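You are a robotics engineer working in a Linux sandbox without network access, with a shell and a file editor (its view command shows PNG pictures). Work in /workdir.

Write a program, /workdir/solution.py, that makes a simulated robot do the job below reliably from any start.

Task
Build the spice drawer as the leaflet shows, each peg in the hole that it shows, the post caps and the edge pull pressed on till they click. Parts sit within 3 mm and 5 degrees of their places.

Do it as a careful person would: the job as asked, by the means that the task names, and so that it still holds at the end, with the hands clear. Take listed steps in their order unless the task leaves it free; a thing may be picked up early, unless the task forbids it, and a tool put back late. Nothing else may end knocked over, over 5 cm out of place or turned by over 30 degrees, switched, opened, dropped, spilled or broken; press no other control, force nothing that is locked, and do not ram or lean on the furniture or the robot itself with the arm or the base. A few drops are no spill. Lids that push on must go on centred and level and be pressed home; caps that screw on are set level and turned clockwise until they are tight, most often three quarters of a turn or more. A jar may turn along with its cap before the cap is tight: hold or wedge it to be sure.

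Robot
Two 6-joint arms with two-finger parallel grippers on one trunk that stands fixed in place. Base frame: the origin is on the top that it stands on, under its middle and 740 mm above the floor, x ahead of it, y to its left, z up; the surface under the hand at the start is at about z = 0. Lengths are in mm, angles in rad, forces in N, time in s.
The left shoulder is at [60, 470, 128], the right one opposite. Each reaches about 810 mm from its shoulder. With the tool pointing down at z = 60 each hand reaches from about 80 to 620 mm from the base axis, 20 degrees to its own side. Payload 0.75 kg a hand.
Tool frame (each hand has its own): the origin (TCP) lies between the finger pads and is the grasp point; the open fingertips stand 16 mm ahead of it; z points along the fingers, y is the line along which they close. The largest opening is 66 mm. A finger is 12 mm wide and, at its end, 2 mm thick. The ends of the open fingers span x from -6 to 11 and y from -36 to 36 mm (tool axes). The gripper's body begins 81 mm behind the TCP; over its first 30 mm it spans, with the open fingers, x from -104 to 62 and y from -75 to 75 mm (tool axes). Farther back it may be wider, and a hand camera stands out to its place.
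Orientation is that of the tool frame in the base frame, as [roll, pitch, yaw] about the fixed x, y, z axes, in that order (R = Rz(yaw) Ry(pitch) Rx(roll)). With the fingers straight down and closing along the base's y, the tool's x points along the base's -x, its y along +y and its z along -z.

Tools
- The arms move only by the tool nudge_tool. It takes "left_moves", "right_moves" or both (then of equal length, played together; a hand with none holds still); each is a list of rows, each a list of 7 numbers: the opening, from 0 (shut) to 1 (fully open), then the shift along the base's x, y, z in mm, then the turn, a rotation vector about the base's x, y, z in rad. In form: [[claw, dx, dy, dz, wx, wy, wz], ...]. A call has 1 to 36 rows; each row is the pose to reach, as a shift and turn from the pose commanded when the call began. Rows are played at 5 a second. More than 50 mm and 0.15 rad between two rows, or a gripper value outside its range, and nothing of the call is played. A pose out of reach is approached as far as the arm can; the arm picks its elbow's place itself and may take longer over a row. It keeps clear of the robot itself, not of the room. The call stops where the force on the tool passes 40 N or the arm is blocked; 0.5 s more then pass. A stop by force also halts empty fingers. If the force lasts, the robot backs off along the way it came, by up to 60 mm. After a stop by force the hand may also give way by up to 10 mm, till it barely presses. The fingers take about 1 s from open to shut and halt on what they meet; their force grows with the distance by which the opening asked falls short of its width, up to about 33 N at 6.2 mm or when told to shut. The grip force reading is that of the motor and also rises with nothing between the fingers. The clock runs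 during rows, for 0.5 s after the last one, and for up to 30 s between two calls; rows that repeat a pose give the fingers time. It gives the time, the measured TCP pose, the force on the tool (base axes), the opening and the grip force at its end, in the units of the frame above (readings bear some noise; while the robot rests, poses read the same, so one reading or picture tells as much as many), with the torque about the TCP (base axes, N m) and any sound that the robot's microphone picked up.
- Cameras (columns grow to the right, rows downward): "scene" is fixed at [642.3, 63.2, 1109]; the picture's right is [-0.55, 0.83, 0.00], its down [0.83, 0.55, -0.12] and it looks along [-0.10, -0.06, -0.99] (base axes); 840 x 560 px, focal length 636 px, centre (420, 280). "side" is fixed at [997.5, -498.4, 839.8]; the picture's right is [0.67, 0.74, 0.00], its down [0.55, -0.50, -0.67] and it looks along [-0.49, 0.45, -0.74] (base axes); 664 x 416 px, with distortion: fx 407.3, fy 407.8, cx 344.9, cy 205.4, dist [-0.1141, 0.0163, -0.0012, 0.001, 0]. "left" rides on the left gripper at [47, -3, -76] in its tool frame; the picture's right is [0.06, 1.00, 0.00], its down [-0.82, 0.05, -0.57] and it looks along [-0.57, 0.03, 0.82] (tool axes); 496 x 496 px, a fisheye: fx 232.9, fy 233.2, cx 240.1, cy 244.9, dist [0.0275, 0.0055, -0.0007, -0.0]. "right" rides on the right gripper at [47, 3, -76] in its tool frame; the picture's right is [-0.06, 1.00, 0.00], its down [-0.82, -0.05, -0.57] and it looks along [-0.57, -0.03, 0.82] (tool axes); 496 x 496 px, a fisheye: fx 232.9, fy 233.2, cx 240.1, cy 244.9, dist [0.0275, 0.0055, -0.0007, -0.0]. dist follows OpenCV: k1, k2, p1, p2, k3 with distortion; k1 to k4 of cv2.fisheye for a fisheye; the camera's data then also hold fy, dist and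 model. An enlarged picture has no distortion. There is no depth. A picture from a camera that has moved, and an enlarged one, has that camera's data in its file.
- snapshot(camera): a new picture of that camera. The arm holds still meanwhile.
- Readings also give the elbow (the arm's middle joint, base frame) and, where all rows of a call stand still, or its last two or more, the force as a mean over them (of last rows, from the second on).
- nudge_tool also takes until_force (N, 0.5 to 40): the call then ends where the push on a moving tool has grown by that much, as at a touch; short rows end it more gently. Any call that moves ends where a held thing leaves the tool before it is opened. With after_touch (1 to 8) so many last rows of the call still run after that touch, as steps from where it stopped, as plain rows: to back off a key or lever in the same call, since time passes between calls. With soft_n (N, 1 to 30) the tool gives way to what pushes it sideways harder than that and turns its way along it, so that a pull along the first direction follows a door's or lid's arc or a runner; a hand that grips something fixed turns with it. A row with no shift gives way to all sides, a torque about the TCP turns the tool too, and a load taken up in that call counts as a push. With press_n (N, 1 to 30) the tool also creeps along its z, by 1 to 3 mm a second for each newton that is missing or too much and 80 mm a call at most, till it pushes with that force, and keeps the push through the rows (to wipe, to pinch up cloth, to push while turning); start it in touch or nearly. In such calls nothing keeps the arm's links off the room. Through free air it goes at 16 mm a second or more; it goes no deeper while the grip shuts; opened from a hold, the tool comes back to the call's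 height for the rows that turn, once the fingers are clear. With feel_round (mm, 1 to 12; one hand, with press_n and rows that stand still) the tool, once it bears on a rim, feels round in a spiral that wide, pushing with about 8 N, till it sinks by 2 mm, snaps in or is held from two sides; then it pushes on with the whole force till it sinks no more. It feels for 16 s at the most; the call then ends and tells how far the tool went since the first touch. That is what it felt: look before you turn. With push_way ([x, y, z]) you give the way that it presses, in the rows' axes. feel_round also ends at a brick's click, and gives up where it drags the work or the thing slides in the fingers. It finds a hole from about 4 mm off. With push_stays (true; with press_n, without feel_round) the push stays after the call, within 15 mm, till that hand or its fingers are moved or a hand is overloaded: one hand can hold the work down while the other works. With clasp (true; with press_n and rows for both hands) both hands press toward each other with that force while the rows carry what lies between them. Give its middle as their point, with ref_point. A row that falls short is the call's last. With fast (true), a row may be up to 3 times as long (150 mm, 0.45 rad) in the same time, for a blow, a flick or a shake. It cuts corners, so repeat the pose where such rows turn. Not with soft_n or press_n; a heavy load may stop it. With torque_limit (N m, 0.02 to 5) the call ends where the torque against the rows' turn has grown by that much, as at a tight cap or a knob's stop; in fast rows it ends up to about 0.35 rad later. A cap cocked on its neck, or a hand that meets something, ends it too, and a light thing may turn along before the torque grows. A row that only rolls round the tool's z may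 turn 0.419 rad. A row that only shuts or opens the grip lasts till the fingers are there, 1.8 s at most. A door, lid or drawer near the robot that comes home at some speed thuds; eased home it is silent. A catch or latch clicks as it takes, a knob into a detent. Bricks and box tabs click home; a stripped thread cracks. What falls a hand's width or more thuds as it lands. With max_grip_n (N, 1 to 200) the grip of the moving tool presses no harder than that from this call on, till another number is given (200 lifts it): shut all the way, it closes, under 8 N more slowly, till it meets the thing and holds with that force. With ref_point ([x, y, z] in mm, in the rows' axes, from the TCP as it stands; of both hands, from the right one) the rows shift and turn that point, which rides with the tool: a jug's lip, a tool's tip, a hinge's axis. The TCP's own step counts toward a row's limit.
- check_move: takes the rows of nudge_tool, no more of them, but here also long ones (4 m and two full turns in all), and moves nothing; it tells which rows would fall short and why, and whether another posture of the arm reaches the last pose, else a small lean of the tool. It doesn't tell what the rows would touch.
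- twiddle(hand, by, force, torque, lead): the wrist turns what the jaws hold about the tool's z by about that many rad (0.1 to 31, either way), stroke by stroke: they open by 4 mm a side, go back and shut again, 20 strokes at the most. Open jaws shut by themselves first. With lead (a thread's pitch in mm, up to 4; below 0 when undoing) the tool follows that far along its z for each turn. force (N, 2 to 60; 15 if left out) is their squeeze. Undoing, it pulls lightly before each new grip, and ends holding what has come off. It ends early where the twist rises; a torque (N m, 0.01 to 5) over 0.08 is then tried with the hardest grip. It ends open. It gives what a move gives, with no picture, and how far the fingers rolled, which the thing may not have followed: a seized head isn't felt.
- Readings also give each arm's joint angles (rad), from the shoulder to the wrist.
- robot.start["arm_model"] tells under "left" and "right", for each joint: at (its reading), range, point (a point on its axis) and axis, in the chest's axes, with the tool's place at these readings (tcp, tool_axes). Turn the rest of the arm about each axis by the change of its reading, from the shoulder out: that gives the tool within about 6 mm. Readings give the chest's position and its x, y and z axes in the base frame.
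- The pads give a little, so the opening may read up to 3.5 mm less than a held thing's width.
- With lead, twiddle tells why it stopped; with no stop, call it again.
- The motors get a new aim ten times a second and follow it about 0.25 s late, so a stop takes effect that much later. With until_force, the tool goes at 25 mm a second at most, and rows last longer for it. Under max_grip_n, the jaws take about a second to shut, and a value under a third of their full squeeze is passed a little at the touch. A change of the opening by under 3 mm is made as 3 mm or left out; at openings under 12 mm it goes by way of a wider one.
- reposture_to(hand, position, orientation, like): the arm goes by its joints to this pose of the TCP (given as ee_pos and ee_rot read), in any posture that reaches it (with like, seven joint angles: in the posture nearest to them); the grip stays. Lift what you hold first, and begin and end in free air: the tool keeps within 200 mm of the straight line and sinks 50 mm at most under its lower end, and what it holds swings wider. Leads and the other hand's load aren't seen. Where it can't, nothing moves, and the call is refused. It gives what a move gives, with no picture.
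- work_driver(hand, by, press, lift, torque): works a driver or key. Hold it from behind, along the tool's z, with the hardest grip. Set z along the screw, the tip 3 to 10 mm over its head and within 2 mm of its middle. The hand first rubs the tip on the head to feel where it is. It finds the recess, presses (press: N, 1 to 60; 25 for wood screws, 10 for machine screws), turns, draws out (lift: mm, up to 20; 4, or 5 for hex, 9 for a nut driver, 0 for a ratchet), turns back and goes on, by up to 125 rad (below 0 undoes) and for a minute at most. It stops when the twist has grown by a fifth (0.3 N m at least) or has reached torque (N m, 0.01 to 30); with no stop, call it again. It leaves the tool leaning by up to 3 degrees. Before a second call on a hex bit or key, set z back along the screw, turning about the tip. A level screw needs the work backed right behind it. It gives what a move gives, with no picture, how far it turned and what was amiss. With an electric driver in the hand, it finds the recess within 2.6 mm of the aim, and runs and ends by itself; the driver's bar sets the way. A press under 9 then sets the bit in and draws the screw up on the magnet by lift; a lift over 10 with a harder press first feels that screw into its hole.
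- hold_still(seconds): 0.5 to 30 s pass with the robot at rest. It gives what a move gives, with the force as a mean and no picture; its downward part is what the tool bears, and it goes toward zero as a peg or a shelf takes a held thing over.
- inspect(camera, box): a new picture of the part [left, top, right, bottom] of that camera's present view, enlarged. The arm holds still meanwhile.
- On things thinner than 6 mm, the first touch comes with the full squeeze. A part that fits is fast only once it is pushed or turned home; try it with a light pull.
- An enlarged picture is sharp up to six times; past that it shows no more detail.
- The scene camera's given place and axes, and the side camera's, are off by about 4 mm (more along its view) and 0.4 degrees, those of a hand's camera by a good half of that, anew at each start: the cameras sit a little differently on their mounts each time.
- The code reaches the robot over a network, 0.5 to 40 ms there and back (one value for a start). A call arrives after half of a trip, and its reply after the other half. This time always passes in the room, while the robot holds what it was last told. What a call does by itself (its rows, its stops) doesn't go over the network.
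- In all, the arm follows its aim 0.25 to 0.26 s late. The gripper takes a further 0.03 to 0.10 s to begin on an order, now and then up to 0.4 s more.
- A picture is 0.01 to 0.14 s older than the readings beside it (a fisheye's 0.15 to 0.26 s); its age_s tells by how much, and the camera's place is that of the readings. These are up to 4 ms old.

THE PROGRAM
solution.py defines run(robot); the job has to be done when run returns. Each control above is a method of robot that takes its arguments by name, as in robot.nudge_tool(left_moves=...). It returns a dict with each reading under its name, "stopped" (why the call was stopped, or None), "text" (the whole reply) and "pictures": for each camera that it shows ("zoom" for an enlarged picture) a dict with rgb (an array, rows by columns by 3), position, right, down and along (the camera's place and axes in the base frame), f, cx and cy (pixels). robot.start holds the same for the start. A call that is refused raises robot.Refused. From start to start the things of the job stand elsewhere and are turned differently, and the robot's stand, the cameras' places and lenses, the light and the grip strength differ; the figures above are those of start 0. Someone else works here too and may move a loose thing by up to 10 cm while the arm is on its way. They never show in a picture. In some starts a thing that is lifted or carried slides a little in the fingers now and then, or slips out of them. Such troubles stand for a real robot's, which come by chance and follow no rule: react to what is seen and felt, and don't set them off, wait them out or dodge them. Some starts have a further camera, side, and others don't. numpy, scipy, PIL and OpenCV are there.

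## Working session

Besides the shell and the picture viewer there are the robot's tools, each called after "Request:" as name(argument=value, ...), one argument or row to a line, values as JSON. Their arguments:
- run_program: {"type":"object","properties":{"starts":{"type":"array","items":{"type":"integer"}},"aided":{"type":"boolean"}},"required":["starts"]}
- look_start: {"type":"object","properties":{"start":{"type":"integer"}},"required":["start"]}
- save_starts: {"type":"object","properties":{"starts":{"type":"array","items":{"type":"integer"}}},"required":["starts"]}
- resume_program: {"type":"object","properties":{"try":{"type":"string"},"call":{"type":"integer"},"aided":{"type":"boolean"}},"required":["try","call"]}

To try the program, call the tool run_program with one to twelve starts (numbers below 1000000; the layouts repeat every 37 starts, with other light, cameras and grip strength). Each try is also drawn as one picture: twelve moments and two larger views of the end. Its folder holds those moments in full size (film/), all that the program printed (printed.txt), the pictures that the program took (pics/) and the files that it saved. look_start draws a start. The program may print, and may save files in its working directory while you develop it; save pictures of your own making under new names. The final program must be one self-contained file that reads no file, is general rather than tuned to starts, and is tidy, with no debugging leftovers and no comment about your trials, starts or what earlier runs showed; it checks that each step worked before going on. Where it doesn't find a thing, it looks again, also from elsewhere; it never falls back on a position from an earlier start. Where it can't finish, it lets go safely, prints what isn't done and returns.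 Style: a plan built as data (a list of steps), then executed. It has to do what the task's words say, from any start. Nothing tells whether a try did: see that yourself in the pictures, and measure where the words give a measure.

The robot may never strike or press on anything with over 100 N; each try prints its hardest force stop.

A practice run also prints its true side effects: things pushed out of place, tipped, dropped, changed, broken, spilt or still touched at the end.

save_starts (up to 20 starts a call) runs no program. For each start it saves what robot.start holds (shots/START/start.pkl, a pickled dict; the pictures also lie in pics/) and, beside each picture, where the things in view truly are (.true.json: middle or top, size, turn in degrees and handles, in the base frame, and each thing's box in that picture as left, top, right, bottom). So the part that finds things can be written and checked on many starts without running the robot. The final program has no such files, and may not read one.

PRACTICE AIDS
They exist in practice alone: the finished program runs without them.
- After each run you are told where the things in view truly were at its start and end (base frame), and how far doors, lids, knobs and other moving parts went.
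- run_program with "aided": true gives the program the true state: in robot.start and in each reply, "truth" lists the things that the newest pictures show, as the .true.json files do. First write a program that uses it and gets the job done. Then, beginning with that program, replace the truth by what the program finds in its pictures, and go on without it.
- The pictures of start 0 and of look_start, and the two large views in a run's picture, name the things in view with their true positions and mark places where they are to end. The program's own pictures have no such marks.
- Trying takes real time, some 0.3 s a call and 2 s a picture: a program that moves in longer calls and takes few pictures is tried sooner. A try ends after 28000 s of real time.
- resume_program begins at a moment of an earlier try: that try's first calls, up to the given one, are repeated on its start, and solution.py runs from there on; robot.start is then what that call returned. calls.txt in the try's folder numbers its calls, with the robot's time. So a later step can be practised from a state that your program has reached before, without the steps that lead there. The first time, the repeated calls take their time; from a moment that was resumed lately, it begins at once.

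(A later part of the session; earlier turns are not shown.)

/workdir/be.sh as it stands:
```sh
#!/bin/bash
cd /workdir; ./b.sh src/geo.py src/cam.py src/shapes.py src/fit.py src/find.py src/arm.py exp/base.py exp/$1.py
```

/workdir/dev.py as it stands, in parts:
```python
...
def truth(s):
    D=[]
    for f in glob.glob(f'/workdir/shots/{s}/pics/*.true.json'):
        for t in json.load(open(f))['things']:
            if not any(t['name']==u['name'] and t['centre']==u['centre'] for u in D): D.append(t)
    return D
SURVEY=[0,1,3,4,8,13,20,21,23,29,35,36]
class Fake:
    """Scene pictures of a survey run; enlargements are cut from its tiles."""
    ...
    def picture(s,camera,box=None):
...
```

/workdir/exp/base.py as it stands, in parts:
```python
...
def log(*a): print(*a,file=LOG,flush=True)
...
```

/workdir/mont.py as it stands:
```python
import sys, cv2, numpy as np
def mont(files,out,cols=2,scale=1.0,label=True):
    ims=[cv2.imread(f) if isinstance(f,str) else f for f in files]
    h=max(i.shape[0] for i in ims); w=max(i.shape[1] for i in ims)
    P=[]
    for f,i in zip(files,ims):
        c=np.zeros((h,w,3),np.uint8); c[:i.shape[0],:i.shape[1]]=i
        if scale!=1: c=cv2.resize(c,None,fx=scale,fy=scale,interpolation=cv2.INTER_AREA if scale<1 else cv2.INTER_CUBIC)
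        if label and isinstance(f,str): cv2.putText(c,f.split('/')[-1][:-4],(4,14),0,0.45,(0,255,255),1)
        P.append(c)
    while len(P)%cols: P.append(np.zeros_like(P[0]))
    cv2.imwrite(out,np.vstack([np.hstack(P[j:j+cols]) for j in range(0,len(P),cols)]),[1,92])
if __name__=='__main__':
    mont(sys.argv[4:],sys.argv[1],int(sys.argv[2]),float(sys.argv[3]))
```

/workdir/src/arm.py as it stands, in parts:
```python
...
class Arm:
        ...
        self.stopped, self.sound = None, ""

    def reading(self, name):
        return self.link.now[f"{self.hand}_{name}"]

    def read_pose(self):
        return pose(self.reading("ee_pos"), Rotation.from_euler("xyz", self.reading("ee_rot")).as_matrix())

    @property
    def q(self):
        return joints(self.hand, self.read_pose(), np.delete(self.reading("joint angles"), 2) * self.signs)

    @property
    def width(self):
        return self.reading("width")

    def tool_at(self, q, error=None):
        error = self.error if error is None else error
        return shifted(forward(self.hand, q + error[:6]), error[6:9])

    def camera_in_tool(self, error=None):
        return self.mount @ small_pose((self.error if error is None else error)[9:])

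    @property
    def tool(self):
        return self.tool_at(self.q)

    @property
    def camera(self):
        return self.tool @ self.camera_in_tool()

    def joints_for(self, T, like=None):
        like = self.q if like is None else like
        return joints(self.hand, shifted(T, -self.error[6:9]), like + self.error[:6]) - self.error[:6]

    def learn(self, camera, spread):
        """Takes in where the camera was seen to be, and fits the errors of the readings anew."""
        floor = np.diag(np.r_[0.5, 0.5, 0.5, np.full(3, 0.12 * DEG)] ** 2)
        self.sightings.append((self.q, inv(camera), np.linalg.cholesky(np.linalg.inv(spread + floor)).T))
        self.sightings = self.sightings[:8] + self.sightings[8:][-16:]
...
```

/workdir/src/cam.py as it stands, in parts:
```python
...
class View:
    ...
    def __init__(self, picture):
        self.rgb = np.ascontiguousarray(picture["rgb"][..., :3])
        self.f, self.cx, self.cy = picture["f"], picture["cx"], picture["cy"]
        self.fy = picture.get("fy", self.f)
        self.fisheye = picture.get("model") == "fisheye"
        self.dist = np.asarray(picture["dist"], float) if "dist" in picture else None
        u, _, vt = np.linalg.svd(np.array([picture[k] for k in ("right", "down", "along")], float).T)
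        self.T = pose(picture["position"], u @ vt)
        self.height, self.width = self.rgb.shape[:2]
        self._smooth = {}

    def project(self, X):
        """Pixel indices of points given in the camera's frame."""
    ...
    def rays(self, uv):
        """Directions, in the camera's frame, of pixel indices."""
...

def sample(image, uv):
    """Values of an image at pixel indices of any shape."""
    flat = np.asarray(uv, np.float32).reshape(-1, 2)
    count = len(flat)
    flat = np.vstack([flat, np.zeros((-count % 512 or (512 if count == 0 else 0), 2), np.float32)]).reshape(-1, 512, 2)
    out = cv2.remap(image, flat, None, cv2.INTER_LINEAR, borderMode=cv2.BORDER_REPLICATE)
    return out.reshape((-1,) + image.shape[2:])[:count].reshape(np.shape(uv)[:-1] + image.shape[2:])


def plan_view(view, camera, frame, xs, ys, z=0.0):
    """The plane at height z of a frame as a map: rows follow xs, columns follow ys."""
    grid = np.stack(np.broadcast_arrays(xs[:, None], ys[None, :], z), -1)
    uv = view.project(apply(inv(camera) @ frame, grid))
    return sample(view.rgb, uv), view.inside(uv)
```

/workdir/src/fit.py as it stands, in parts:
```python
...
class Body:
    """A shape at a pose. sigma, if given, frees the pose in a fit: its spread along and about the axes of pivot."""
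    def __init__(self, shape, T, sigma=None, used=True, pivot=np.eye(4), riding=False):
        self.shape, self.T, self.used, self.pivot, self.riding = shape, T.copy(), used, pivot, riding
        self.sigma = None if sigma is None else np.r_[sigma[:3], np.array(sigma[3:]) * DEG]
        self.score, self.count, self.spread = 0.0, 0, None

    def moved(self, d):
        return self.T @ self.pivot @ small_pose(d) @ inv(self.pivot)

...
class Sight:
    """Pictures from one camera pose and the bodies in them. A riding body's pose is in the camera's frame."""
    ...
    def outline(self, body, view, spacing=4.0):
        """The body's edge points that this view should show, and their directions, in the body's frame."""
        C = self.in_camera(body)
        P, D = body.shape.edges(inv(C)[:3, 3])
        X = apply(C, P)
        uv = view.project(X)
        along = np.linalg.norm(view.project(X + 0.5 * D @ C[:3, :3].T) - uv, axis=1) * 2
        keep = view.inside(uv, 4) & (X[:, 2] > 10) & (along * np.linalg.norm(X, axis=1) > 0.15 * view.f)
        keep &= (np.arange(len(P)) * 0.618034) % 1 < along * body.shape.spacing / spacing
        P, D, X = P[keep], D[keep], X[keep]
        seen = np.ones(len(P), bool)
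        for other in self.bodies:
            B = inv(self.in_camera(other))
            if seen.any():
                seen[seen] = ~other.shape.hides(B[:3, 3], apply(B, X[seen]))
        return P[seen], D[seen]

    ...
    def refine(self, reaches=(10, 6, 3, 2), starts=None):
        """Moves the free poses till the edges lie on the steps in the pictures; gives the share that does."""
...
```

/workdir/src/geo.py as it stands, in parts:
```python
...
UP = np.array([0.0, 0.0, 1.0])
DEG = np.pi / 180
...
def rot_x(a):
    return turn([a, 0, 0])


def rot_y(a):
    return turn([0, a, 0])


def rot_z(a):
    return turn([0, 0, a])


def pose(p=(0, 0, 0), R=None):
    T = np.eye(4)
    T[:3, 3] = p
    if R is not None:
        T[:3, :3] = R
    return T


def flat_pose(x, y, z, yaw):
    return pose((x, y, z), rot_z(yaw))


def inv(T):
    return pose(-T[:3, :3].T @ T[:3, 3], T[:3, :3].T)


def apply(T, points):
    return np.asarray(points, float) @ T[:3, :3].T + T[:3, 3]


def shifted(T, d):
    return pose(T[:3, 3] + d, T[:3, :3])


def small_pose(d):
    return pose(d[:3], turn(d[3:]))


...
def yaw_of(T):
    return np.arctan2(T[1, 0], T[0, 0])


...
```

View /workdir/v/a.jpg

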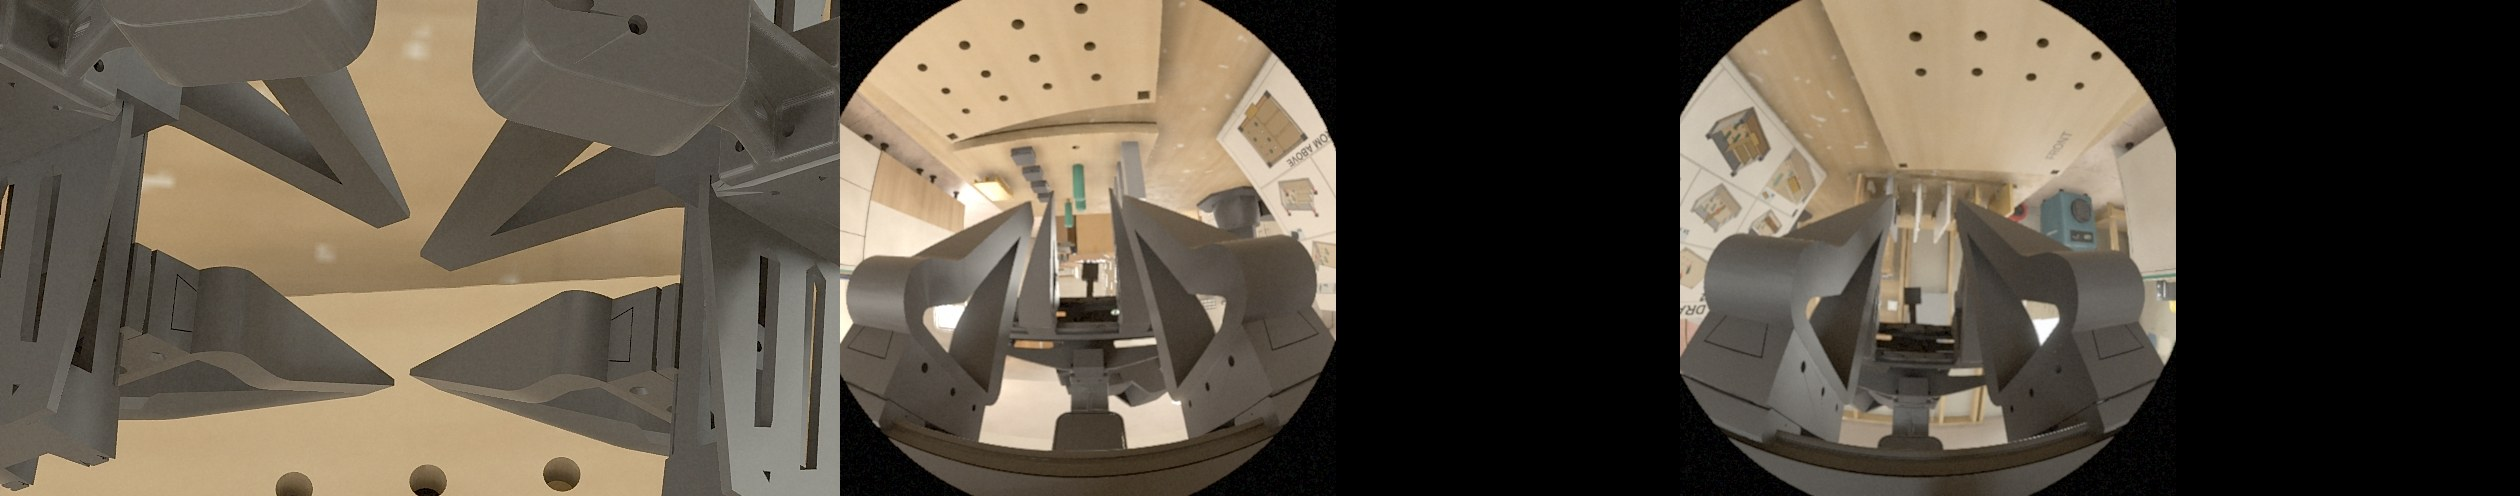

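```bash
cd /workdir && python3 - <<'EOF'
import re
s=open('src/geo.py').read()
s=s.replace('''def apply(T, points):''','''def squared_up(T):
    u, _, vt = np.linalg.svd(T[:3, :3])
    return pose(T[:3, 3], u @ vt)


def apply(T, points):''')
open('src/geo.py','w').write(s)

s=open('src/cam.py').read()
s=s.replace('''        u, _, vt = np.linalg.svd(np.array([picture[k] for k in ("right", "down", "along")], float).T)
        self.T = pose(picture["position"], u @ vt)
''','''        self.T = squared_up(pose(picture["position"], np.array([picture[k] for k in ("right", "down", "along")], float).T))
''').replace("_smooth","cache")
s=s.replace('''

def sample(image, uv):''','''
    @property
    def tint(self):
        """Red and blue against green, and lightness, all as logarithms."""
        if "tint" not in self.cache:
            light = np.log(cv2.GaussianBlur(self.rgb, (0, 0), 0.8).astype(np.float32) + 4)
            self.cache["tint"] = np.stack([light[..., 0] - light[..., 1], light[..., 2] - light[..., 1], light[..., 1]], -1)
        return self.cache["tint"]

    def on_level(self, camera, uv, z):
        """The point at height z that a pixel shows."""
        ray = camera[:3, :3] @ self.rays(uv)
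        return camera[:3, 3] + ray * (z - camera[2, 3]) / min(ray[2], -1e-6)

    def box_round(self, camera, points, most=6.0):
        """The box to enlarge so as to see the points."""
        uv = self.project(apply(inv(camera), points))
        size = np.array([self.width, self.height], float)
        half = size / 2 * np.clip(1.15 * (np.ptp(uv, axis=0) / size).max(), 1 / most, 1)
        middle = np.clip((uv.min(0) + uv.max(0)) / 2, half, size - half)
        return np.r_[middle - half, middle + half]


def sample(image, uv):''')
open('src/cam.py','w').write(s)

s=open('src/fit.py').read().replace("_smooth","cache")
s=s.replace("self.shape, self.T, self.used, self.pivot, self.riding = shape, T.copy(), used, pivot, riding","self.shape, self.T, self.used, self.pivot, self.riding = shape, squared_up(T), used, squared_up(pivot), riding")
s=s.replace("        return self.T @ self.pivot @ small_pose(d) @ inv(self.pivot)","        return squared_up(self.T @ self.pivot @ small_pose(d) @ inv(self.pivot))")
s=s.replace("        P, D = body.shape.edges(inv(C)[:3, 3])","        P, D, pitch = body.shape.edges(inv(C)[:3, 3])").replace("along * body.shape.spacing / spacing","along * pitch / spacing")
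open('src/fit.py','w').write(s)
EOF
cat > src/shapes.py <<'EOF'


# ---------------------------------------------------------------- shapes

def box(x0, x1, y0, y1, z0, z1):
    return [[min(x0, x1), min(y0, y1), min(z0, z1)], [max(x0, x1), max(y0, y1), max(z0, z1)]]


def square(half, z0, z1, x=0.0, y=0.0):
    return box(x - half, x + half, y - half, y + half, z0, z1)


def corners_of(b):
    return np.array([(x, y, z) for x in np.array(b)[:, 0] for y in np.array(b)[:, 1] for z in np.array(b)[:, 2]])


def skin_of(b, spacing):
    """Points all over the faces of a box."""
    ticks = [np.linspace(low, high, int(np.ceil((high - low) / spacing)) + 1) for low, high in np.array(b).T]
    P = np.stack(np.meshgrid(*ticks), -1).reshape(-1, 3)
    return P[((P == b[0]) | (P == b[1])).any(1)]


class Shape:
    """A solid of boxes and upright rods (radius, z0, z1), with round (x, y, z, r) and square (x, y, z, half) holes."""

    def __init__(self, boxes=(), rods=(), round_holes=(), square_holes=(), spacing=1.0, floor=-np.inf):
        self.boxes, self.rods = np.array(boxes, float).reshape(-1, 2, 3), list(rods)
        self.spacing, self.floor = spacing, floor
        lines = [self._box_edges()]
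        for x, y, z, r in list(round_holes) + [(0, 0, z, r) for r, z0, z1 in rods for z in (z0, z1)]:
            a = np.arange(0, 2 * np.pi, min(spacing / r, 0.4))
            lines.append((np.c_[x + r * np.cos(a), y + r * np.sin(a), z + 0 * a], np.c_[-np.sin(a), np.cos(a), 0 * a]))
        for x, y, z, h in square_holes:
            t = np.linspace(-0.8 * h, 0.8 * h, max(5, int(2 * h / spacing)))
            for k in range(4):
                R = rot_z(k * np.pi / 2)
                lines.append((np.c_[t, h + 0 * t, 0 * t] @ R.T + [x, y, z], np.tile(R[:, 0], (len(t), 1))))
        P, D = (np.vstack(p) for p in zip(*lines))
        self.points, self.directions = P[P[:, 2] > floor], D[P[:, 2] > floor]
        self.blocks = np.array(list(self.boxes) + [square(r, z0, z1) for r, z0, z1 in rods])
        self.rounding = np.array([0.0] * len(self.boxes) + [r for r, _, _ in rods])
        self.bounds = np.array([self.blocks.min((0, 1)), self.blocks.max((0, 1))])
        ring = np.exp(1j * np.arange(12) * np.pi / 6)
        self.hulls = [corners_of(b) for b in self.boxes]
        self.hulls += [np.array([(r * p.real, r * p.imag, z) for p in ring for z in (z0, z1)]) for r, z0, z1 in rods]
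        self.corners, self.middle = np.vstack(self.hulls), self.bounds.mean(0)

    def contains(self, P):
        inside = ((P[:, None] > self.boxes[:, 0]) & (P[:, None] < self.boxes[:, 1])).all(2).any(1)
        for r, z0, z1 in self.rods:
            inside |= (np.hypot(P[:, 0], P[:, 1]) < r) & (P[:, 2] > z0) & (P[:, 2] < z1)
        return inside

    def _box_edges(self):
        points, directions, E = [np.zeros((0, 3))], [np.zeros((0, 3))], np.eye(3)
        for corners in self.boxes:
            for k in range(3):
                i, j = (k + 1) % 3, (k + 2) % 3
                count = max(1, int((corners[1, k] - corners[0, k]) / self.spacing))
                t = corners[0, k] + (np.arange(count) + 0.5) / count * (corners[1, k] - corners[0, k])
                for a in corners[:, i]:
                    for b in corners[:, j]:
                        P = t[:, None] * E[k] + a * E[i] + b * E[j]
                        filled = sum(self.contains(P + 0.02 * (s * E[i] + u * E[j])).astype(int) for s in (-1, 1) for u in (-1, 1))
                        points.append(P[filled == 1])
                        directions.append(np.tile(E[k], ((filled == 1).sum(), 1)))
        return np.vstack(points), np.vstack(directions)

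    def edges(self, eye):
        """Points on the edges, and on the rods' outlines as seen from eye, with their directions and spacing."""
        P, D = [self.points], [self.directions]
        for r, z0, z1 in self.rods:
            z = np.arange(max(z0, self.floor) + 0.5, z1, self.spacing)
            spread = np.arccos(min(1.0, r / max(np.hypot(eye[0], eye[1]), 1e-6)))
            for a in np.arctan2(eye[1], eye[0]) + np.array([-spread, spread]):
                P.append(np.c_[r * np.cos(a) + 0 * z, r * np.sin(a) + 0 * z, z])
                D.append(np.tile(UP, (len(z), 1)))
        return np.vstack(P), np.vstack(D), np.full(sum(map(len, P)), self.spacing)

    def hides(self, eye, P):
        """Which points the shape hides from eye."""
        d = P - eye
        d[np.abs(d) < 1e-9] = 1e-9
        hidden = np.zeros(len(P), bool)

        def crosses(boxes, d):
            a, b = (boxes[None, :, 0] + 0.03 - eye) / d[:, None], (boxes[None, :, 1] - 0.03 - eye) / d[:, None]
            return (np.maximum(np.minimum(a, b).max(2), 0) < np.minimum(np.maximum(a, b).min(2), 1)).any(1)

        near = crosses(self.bounds[None], d)
        d = d[near]
        if len(d):
            hit = crosses(self.boxes, d) if len(self.boxes) else np.zeros(len(d), bool)
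            for r, z0, z1 in self.rods:
                a, b = (d[:, :2] ** 2).sum(1), d[:, :2] @ eye[:2]
                root = np.sqrt(np.maximum(b * b - a * (eye[:2] @ eye[:2] - (r - 0.05) ** 2), 0))
                s, u = (z0 + 0.03 - eye[2]) / d[:, 2], (z1 - 0.03 - eye[2]) / d[:, 2]
                hit |= np.maximum((-b - root) / a, np.maximum(np.minimum(s, u), 0)) < np.minimum((-b + root) / a, np.minimum(np.maximum(s, u), 1))
            hidden[near] = hit
        return hidden


class Group:
    """Shapes that move as one, each at its pose in the group's frame."""

    def __init__(self, members):
        self.members = [(shape, T, inv(T)) for shape, T in members]
        self.hulls = [apply(T, hull) for shape, T in members for hull in shape.hulls]
        self.corners = np.vstack(self.hulls)
        self.middle = (self.corners.min(0) + self.corners.max(0)) / 2

    def edges(self, eye):
        parts = [(T, *shape.edges(apply(back, eye))) for shape, T, back in self.members]
        return (np.vstack([apply(T, P) for T, P, _, _ in parts]), np.vstack([D @ T[:3, :3].T for T, _, D, _ in parts]),
                np.concatenate([spacing for _, _, _, spacing in parts]))

    def hides(self, eye, P):
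        return np.any([shape.hides(apply(back, eye), apply(back, P)) for shape, _, back in self.members], 0)


def panel(length, height, ribs=()):
    return Shape([box(-length / 2, length / 2, -3, 3, 0, height)] + rib_pairs(ribs, 3))


def rib_pairs(places, face):
    return [box(x + d - 2, x + d + 2, face, face + 5, 0.5, RIB_HEIGHT) for x in places for d in (-5.5, 5.5)]


RIB_HEIGHT, POST_HEIGHT, NOTCH_HEIGHT = 52.0, 80.0, 67.5
BOARD_TOP, TRAY_TOP, RACK_TOP = 22.0, 19.0, 9.0
SOCKETS = [(x, y) for x in (-108, 108) for y in (-128, 128)]
HOLES = [(x, y) for x in (-66, -22, 22, 66) for y in (30, 64, 98)]
TRAY_ROW = (-81, -27, 27, 81)

BOTTOM = Shape([box(-120, 120, -140, 140, -14, 0)], round_holes=[(x, y, 0, 4.75) for x, y in HOLES],
               square_holes=[(x, y, 0, 6.3) for x, y in SOCKETS], floor=-0.5)
TRAY = Shape([box(-135, 135, -110, 110, -14, 0)], round_holes=[(-30, y, 0, 4.75) for y in TRAY_ROW], floor=-0.5)
RACK = Shape([box(-175, 125, -110, 110, -9, 0)] + [box(x + s * d, x + s * (d + 8), y - 19, y + 19, 0, 20) for y in (-73, 73) for s in (-1, 1)
                                                    for x, d in [(-150, 9)] + [(x, 4) for x in (-100, -50, 0, 50, 100)]], floor=-0.5)
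LEAFLET = Shape([box(-3, 0, -210, 210, 0, 300)], spacing=2.0)
PEG = Shape(rods=[(9, 0, 53.7), (7.6, 53.7, 55), (4.5, -11.6, 0)], spacing=0.5)
POST = Shape([box(-5, 11, -11, 5, 0, 80), box(-11, -5, -11, -3.5, 0, 80), box(-11, -3.5, 3.5, 11, 0, 80), box(3.5, 11, 5, 11, 0, 80),
              square(5.7, -13.7, 0)], spacing=0.5)
CAP = Shape([square(13.8, -7.8, 3.8)], spacing=0.5)
PULL = Shape([box(-11.4, 30.6, -40, 40, 0, 2.5), box(-11.4, -8.4, -40, 40, -9, 0), box(8.4, 11.4, -40, 40, -9, 0),
              box(27.6, 30.6, -40, 40, -5, 0)], spacing=0.5)
FRONT = Shape([box(-116.5, 116.5, -8, 8, 0, NOTCH_HEIGHT), box(-116.5, -41, -8, 8, NOTCH_HEIGHT, 70), box(41, 116.5, -8, 8, NOTCH_HEIGHT, 70),
               box(-122.5, 122.5, -3, 3, 0, 65)] + rib_pairs([0], 8))
BACK, RIBBED, PLAIN = panel(245, 70, [0]), panel(205, 70, [-35, 35]), panel(205, 70)
LONG, SHORT = panel(204, 54, [-37.5, 32.5]), panel(121, 54)
EOF
cat > src/find.py <<'EOF'


# ---------------------------------------------------------------- finding things in a whole picture

def ramp(value, low, high):
    return np.clip((value - low) / (high - low), 0, 1)


def likeness(tint, colour):
    """How much each pixel, with its tint taken against that of the drawer bottom, looks like a colour."""
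    red, blue, light = tint[..., 0], tint[..., 1], tint[..., 2]
    shade = np.minimum(light, 0)
    if colour == "green":
        return ramp(-red, 0.3, 0.5)
    if colour == "oak":
        return ramp(red + 0.09 * shade, 0.02, 0.07) * ramp(light, -1.3, -0.9)
    if colour in ("yellow", "brass"):
        return ramp(0.13 * shade - blue, *((0.08, 0.16) if colour == "yellow" else (0.25, 0.4)))
    plain = ramp(blue - red, 0.15, 0.3) * ramp(red, -0.4, -0.3)
    return plain * (ramp(-light, 0.7, 1.0) if colour == "black" else ramp(light, -1.3, -0.9))


def wood_tint(view, camera, board):
    P = [(x, y, 0) for x in range(-90, 91, 10) for y in range(-110, 111, 10)]
    uv = view.project(apply(inv(camera) @ board, P))
    return np.median(sample(view.tint, uv[view.inside(uv)]), 0)


def paint(canvas, view, camera, shape, T, origin=(0, 0), value=1):
    for hull in shape.hulls:
        X = apply(inv(camera) @ T, hull)
        if X[:, 2].min() > 1:
            uv = np.clip(view.project(X) - origin, -2e4, 2e4)
            cv2.fillConvexPoly(canvas, np.round(cv2.convexHull(uv.astype(np.float32)) * 16).astype(np.int32), value, shift=4)
    return canvas


def spot(view, camera, like, shape, stances, keep=6, step=110.0, level=lambda place: 0.0):
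    """The poses, best first, at which the shape's silhouette covers what looks like it and its surroundings don't."""
    margin = max(view.width, view.height)
    like = np.pad(like.astype(np.float32) - 0.3, margin)
    found, back = [], inv(camera)
    for seed in [np.array([x, y, 0.0]) for x in np.arange(150, 760, step) for y in np.arange(-605, 610, step)]:
        X = apply(back, seed + apply(stances[0], shape.middle) * UP)
        if X[2] < 40 or not view.inside(view.project(X), -20):
            continue
        scale = view.f / np.linalg.norm(X)
        reach, rim = int(0.65 * step * scale) + 2, int(4 * scale) + 2
        for stance in stances:
            T = shifted(stance, seed - apply(stance, shape.middle) * [1, 1, 0])
            uv = view.project(apply(back @ T, shape.corners))
            low, high = np.floor(uv.min(0)).astype(int) - rim - 1, np.ceil(uv.max(0)).astype(int) + rim + 2
            a, b = low - reach + margin, high + reach + margin
            if a.min() < 0 or b[0] > like.shape[1] or b[1] > like.shape[0]:
                continue
            window = like[a[1]:b[1], a[0]:b[0]]
            inner = paint(np.zeros((high - low)[::-1], np.uint8), view, camera, shape, T, low)
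            if (window > 0.2).sum() < 0.25 * inner.sum():
                continue
            outer = cv2.dilate(inner, np.ones((2 * rim + 1,) * 2, np.uint8)) - inner
            match = cv2.matchTemplate(window, (inner / max(inner.sum(), 1) - outer / max(outer.sum(), 1)).astype(np.float32), cv2.TM_CCORR)
            _, score, _, at = cv2.minMaxLoc(match)
            middle = apply(T, shape.middle)
            pixel = view.project(apply(back, middle)) + at - reach
            floor = level(view.on_level(camera, pixel, middle[2]))
            found.append((score, shifted(T, view.on_level(camera, pixel, middle[2] + floor) - middle)))
    chosen = []
    for score, T in sorted(found, key=lambda f: -f[0]):
        if all(np.abs(apply(T, shape.corners) - apply(other, shape.corners)).max() > 25 for _, other in chosen):
            chosen.append((score, T))
            if len(chosen) == keep:
                break
    return chosen


def turned(rests, degrees):
    return [flat_pose(0, 0, 0, a * DEG) @ rest for rest in rests for a in degrees]


def spot_board(view, camera):
    """The rough pose of the drawer bottom, from its pattern of holes, and how well that pattern shows."""
    xs, ys = np.arange(50, 900, 2.0), np.arange(-600, 600, 2.0)
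    plan, seen = plan_view(view, camera, np.eye(4), xs, ys, BOARD_TOP)
    grey = np.log(plan.sum(2, dtype=np.float32) + 60)
    darker = cv2.morphologyEx(grey, cv2.MORPH_BLACKHAT, cv2.getStructuringElement(cv2.MORPH_ELLIPSE, (11, 11)))
    spots = np.clip(cv2.GaussianBlur(darker, (0, 0), 1.0), 0, 0.35) * seen
    between = [(x + 22, y) for x, y in HOLES] + [(x, y - 17) for x, y in HOLES]
    marks = [(x, y, 1.0) for x, y in HOLES] + [(x, y, 1.5) for x, y in SOCKETS] + [(x, y, -0.6) for x, y in between]
    best, m = (-1.0, None), 90
    for yaw in np.arange(-60, 61, 1.5) * DEG:
        score = np.zeros((len(xs) - 2 * m, len(ys) - 2 * m), np.float32)
        for x, y, weight in marks:
            i, j = np.round(rot_z(yaw)[:2, :2] @ [x, y] / 2).astype(int) + m
            score += weight * spots[i:i + score.shape[0], j:j + score.shape[1]]
        i, j = np.unravel_index(score.argmax(), score.shape)
        if score[i, j] > best[0]:
            best = score[i, j], flat_pose(xs[i + m], ys[j + m], BOARD_TOP, yaw)
    return best[1], best[0] / (18 * 0.35)


def read_drawing(view, camera, leaflet):
    """The holes in which the leaflet's view from above shows pegs, or None if it can't be made out."""
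    step, scale = 0.3, 0.264
    sheet = leaflet @ pose(R=rot_y(np.pi / 2))
    downs, acrosses = np.arange(-120, 20, step), np.arange(40, 220, step)
    flat = np.log(plan_view(view, camera, sheet, downs, acrosses)[0].astype(np.float32) + 4)
    light = cv2.blur(flat.mean(2), (13, 13))
    offsets = np.round(np.array(SOCKETS) * scale / step).astype(int)
    m = np.abs(offsets).max() + 10
    darkest = np.max([light[m + i:i - m, m + j:j - m] for i, j in offsets], 0)
    middle = np.array(np.unravel_index(darkest.argmin(), darkest.shape)) + m
    caps = []
    for i, j in middle + offsets:
        near = cv2.blur(flat.mean(2), (19, 19))[i - 9:i + 10, j - 9:j + 10]
        caps.append(np.array(np.unravel_index(near.argmin(), near.shape)) + [i - 9, j - 9])
    warp = cv2.getPerspectiveTransform(np.float32(SOCKETS), np.float32(caps))
    cells = cv2.perspectiveTransform(np.float32([HOLES]), warp)[0]
    green = sample(cv2.GaussianBlur(flat[..., 1] - flat[..., 0], (0, 0), 2.5), cells[:, ::-1])
    order = np.argsort(-green)
    if green[order[3]] - green[order[4]] < 0.15:
        return None
    return [HOLES[i] for i in sorted(order[:4])]
EOF
cat > /tmp/a.py <<'EOF'
from dev import *
import time
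def P(T): return '(%.0f %.0f %.0f %.1f)'%(*T[:3,3],yaw_of(T)/DEG)
WALLS=Group([(s,flat_pose(x,0,0,-np.pi/2)) for s,x in ((BACK,-100),(RIBBED,-50),(PLAIN,0))])
CAPS=Group([(CAP,pose((40,y,7.8))) for y in TRAY_ROW])
for s in SURVEY:
    F=Fake(s); v=F.picture('scene'); B,_=spot_board(v,v.T); C=v.T
    b=Body(BOTTOM,B,[20,20,.01,.01,.01,5]); Sight([v],Body(None,v.T),[b]).refine((5,3)); B=b.T
    D=truth(s); bt=[d for d in D if d['name']=='drawer bottom'][0]; M=inv(B@inv(flat_pose(*bt['centre'][:2],22,(bt['yaw']-90)*DEG)))
    t=v.tint-wood_tint(v,C,B); t0=time.time(); out=[]
    L=spot(v,C,likeness(t,'grey'),LEAFLET,turned([pose(R=rot_y(-29.5*DEG))],range(-15,16,3)),2); out.append(L)
    lb=Body(LEAFLET,L[0][1],[15,15,.5,.2,1,3],pivot=pose(R=rot_y(29.5*DEG))); sc=Sight([v],Body(None,C),[lb]).refine((8,5,3))
    z=F.picture('scene',v.box_round(C,apply(lb.T,[(0,y,z) for y in (70,185) for z in (0,100)])))
    print(s,'leaf %.2f'%sc,P(M@lb.T),read_drawing(z,C,lb.T))
    free=1-cv2.dilate(paint(np.zeros(t.shape[:2],np.uint8),v,C,LEAFLET,lb.T),np.ones((5,5)))
    out.append(spot(v,C,likeness(t,'grey')*free,WALLS,turned([pose((0,0,9))],range(-20,21,2)),2))
    out.append(spot(v,C,likeness(t,'black')*free,CAPS,turned([pose((0,0,19))],range(-30,31,3)),2))
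    out.append(spot(v,C,likeness(t,'green')*free,PEG,[pose((0,0,12))],5))
    out.append(spot(v,C,likeness(t,'oak')*free,FRONT,turned([np.eye(4),pose((0,35,8),rot_x(np.pi/2))],range(0,180,4)),3))
    for o in out: print('   ',*['%.2f'%a+P(M@T) for a,T in o])
    print('    t',round(time.time()-t0,1),[(d['centre'],d['yaw']) for d in D if d['name'][0]=='o'])
EOF
./py /tmp/a.py
```

```text
0 leaf 0.91 (305 -48 0 -2.5) [(-66, 64), (-22, 30), (22, 98), (66, 30)]
    0.58(306 -48 0 -3.3) 0.48(304 26 0 -0.3)
    0.85(523 -336 9 -0.3) 0.58(572 -344 9 -0.3)
    0.48(499 278 19 -0.3) 0.38(502 222 19 -0.3)
    0.63(621 428 12 -0.3) 0.63(305 250 12 -0.3) 0.55(471 308 12 -0.3) 0.42(474 249 12 -0.3) 0.36(272 576 12 -0.3)
    0.64(369 -340 0 91.7) 0.50(367 -413 0 87.7) 0.44(370 -365 0 83.7)
    t 7.7 [([372.0, -335.0, 44.0], 90.0)]
1 leaf 0.94 (333 8 0 -5.1) [(-66, 64), (-22, 30), (22, 98), (66, 30)]
    0.63(331 6 0 -5.8) 0.47(327 -4 0 -11.8)
    0.81(524 -334 9 0.2) 0.53(573 -335 9 0.2)
    0.60(506 275 19 0.2) 0.46(506 221 19 0.2)
    0.68(476 302 12 0.2) 0.65(495 481 12 0.2) 0.64(579 140 12 0.2) 0.57(476 245 12 0.2) 0.36(337 -615 12 0.2)
    0.89(253 -356 8 84.2) 0.62(261 -361 8 92.2) 0.62(258 -330 8 80.2)
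    t 7.9 [([287.0, -360.0, 11.0], -97.0)]
3 leaf 0.94 (284 61 0 -5.4) [(-66, 64), (-22, 30), (22, 98), (66, 30)]
    0.59(282 62 0 -5.8) 0.53(273 46 0 -11.8)
    0.64(523 -283 9 0.2) 0.56(522 -257 9 0.2)
    0.43(506 328 19 3.2) 0.32(510 277 19 6.2)
    0.51(472 310 12 0.2) 0.51(482 205 12 0.2) 0.51(670 174 12 0.2) 0.44(471 365 12 0.2) 0.35(319 -574 12 0.2)
    0.87(257 -315 8 84.2) 0.72(261 -290 8 80.2) 0.67(253 -349 8 80.2)
    t 6.2 [([292.0, -322.0, 11.0], -98.0)]
4 leaf 0.93 (305 11 -0 1.9) [(-66, 64), (-22, 30), (22, 98), (66, 30)]
    0.58(303 10 -0 -0.4) 0.53(289 -1 -0 -6.4)
    0.71(522 -336 9 -0.4) 0.47(571 -330 9 -0.4)
    0.56(510 278 19 -0.4) 0.41(509 333 19 -0.4)
    0.70(549 436 12 -0.4) 0.70(671 182 12 -0.4) 0.67(478 250 12 -0.4) 0.66(478 306 12 -0.4) 0.30(355 -617 12 -0.4)
    0.83(283 -324 -0 159.6) 0.56(248 -369 8 159.6) 0.52(218 -298 -0 159.6)
    t 7.7 [([289.0, -324.0, 41.0], 161.0)]
8 leaf 0.64 (307 -53 0 1.2) [(-66, 64), (-22, 30), (22, 98), (66, 30)]
    0.50(309 -48 -0 3.1) 0.47(302 -62 -0 -2.9)
    0.62(522 -387 9 0.1) 0.52(521 -358 9 0.1)
    0.46(508 225 19 0.1) 0.34(509 173 19 0.1)
    0.67(377 377 12 0.1) 0.62(478 201 12 0.1) 0.61(478 254 12 0.1) 0.60(657 49 12 0.1) 0.36(314 -665 12 0.1)
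    0.62(294 -453 -0 44.1) 0.38(230 -515 -0 44.1) 0.31(572 -378 0 88.1)
    t 6.5 [([307.0, -447.0, 41.0], -137.0)]
13 leaf 0.84 (301 -22 0 -2.1) [(-66, 64), (-22, 30), (22, 98), (66, 30)]
    0.60(299 -25 -0 -4.1) 0.50(272 -27 -0 -7.1)
    0.87(521 -335 9 -1.1) 0.63(521 -387 9 -1.1)
    0.38(512 276 19 -1.1) 0.30(511 220 19 -1.1)
    0.66(512 441 12 -1.1) 0.66(228 254 12 -1.1) 0.65(482 251 12 -1.1) 0.60(483 302 12 -1.1) 0.42(234 -626 12 -1.1)
    0.70(283 -323 -0 166.9) 0.42(256 -374 8 162.9) 0.40(186 -300 -0 166.9)
    t 7.7 [([287.0, -327.0, 41.0], 166.0)]
20 leaf 0.85 (301 -76 -0 0.3) [(-66, 64), (-22, 30), (22, 98), (66, 30)]
    0.60(305 -78 -0 -0.5) 0.53(308 -66 -0 5.5)
    0.79(521 -385 9 -0.5) 0.61(521 -345 9 -0.5)
    0.49(512 225 19 -0.5) 0.25(508 120 19 -3.5)
    0.75(532 426 12 -0.5) 0.74(481 200 12 -0.5) 0.69(340 243 12 -0.5) 0.68(481 253 12 -0.5) 0.38(305 -667 12 -0.5)
    0.85(209 -443 -0 111.5) 0.62(157 -469 8 111.5) 0.51(164 -461 8 99.5)
    t 7.2 [([211.0, -445.0, 35.0], 112.0)]
21 leaf 0.90 (261 -85 -0 -0.1) [(-66, 64), (-22, 30), (22, 98), (66, 30)]
    0.53(258 -83 -0 -0.4) 0.52(275 -100 -0 -6.4)
    0.83(472 -388 9 -0.4) 0.62(472 -348 9 -0.4)
    0.58(452 233 19 -0.4) 0.30(450 125 19 -0.4)
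    0.78(419 209 12 -0.4) 0.73(420 263 12 -0.4) 0.68(174 172 12 -0.4) 0.68(616 71 12 -0.4) 0.36(272 -657 12 -0.4)
    0.63(316 -389 -0 91.6) 0.52(316 -429 -0 91.6) 0.43(316 -348 -0 87.6)
    t 8.5 [([322.0, -385.0, 44.0], 90.0)]
23 leaf 0.88 (284 -1 0 7.2) [(-66, 64), (-22, 30), (22, 98), (66, 30)]
    0.66(283 -3 -0 6.2) 0.54(259 -9 -0 3.2)
    0.79(521 -334 9 0.2) 0.54(571 -333 9 0.2)
    0.35(507 278 19 0.2) 0.28(506 225 19 0.2)
    0.67(585 490 12 0.2) 0.65(474 308 12 0.2) 0.65(634 23 12 0.2) 0.35(332 578 12 0.2) 0.33(326 -621 12 0.2)
    0.78(245 -371 -0 120.2) 0.63(221 -331 -0 124.2) 0.61(194 -395 8 120.2)
    t 6.3 [([250.0, -367.0, 35.0], -58.0)]
29 leaf 0.89 (304 15 0 -3.0) [(-66, 64), (-22, 30), (22, 98), (66, 30)]
    0.66(302 15 -0 -2.9) 0.56(304 57 -0 -2.9)
    0.86(521 -335 9 0.1) 0.57(522 -265 9 0.1)
    0.29(510 278 19 0.1) 0.23(109 -539 19 3.1)
    0.62(192 392 12 0.1) 0.57(478 253 12 0.1) 0.56(684 281 12 0.1) 0.49(476 308 12 0.1) 0.35(312 582 12 0.1)
    0.54(363 -333 0 92.1) 0.45(303 -333 8 88.1) 0.43(361 -386 0 92.1)
    t 7.1 [([372.0, -335.0, 44.0], 90.0)]
35 leaf 0.75 (286 74 -0 -2.7) [(-66, 64), (-22, 30), (22, 98), (66, 30)]
    0.62(289 73 0 -3.1) 0.51(280 61 0 -9.1)
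    0.70(522 -234 9 -0.1) 0.49(572 -222 9 -0.1)
    0.49(507 375 19 -0.1) 0.37(507 322 19 -0.1)
    0.65(478 351 12 -0.1) 0.61(476 405 12 -0.1) 0.59(685 366 12 -0.1) 0.57(528 233 12 -0.1) 0.34(323 671 12 -0.1)
    0.58(284 -282 0 27.9) 0.47(232 -312 0 31.9) 0.44(208 -325 0 27.9)
    t 5.9 [([284.0, -280.0, 41.0], 30.0)]
36 leaf 0.58 (305 -48 0 -4.4) [(-66, 64), (-22, 30), (22, 98), (66, 30)]
    0.50(307 -50 -0 -6.2) 0.40(292 -46 -0 -3.2)
    0.52(524 -338 9 -0.2) 0.44(573 -348 9 -0.2)
    0.46(502 276 19 -0.2) 0.34(504 335 19 -0.2)
    0.67(412 438 12 -0.2) 0.60(666 101 12 -0.2) 0.60(471 250 12 -0.2) 0.56(470 303 12 -0.2) 0.34(277 623 12 -0.2)
    0.69(287 -390 -0 51.8) 0.49(324 -343 -0 51.8) 0.36(275 -410 -0 47.8)
    t 5.3 [([291.0, -389.0, 40.0], -127.0)]
```

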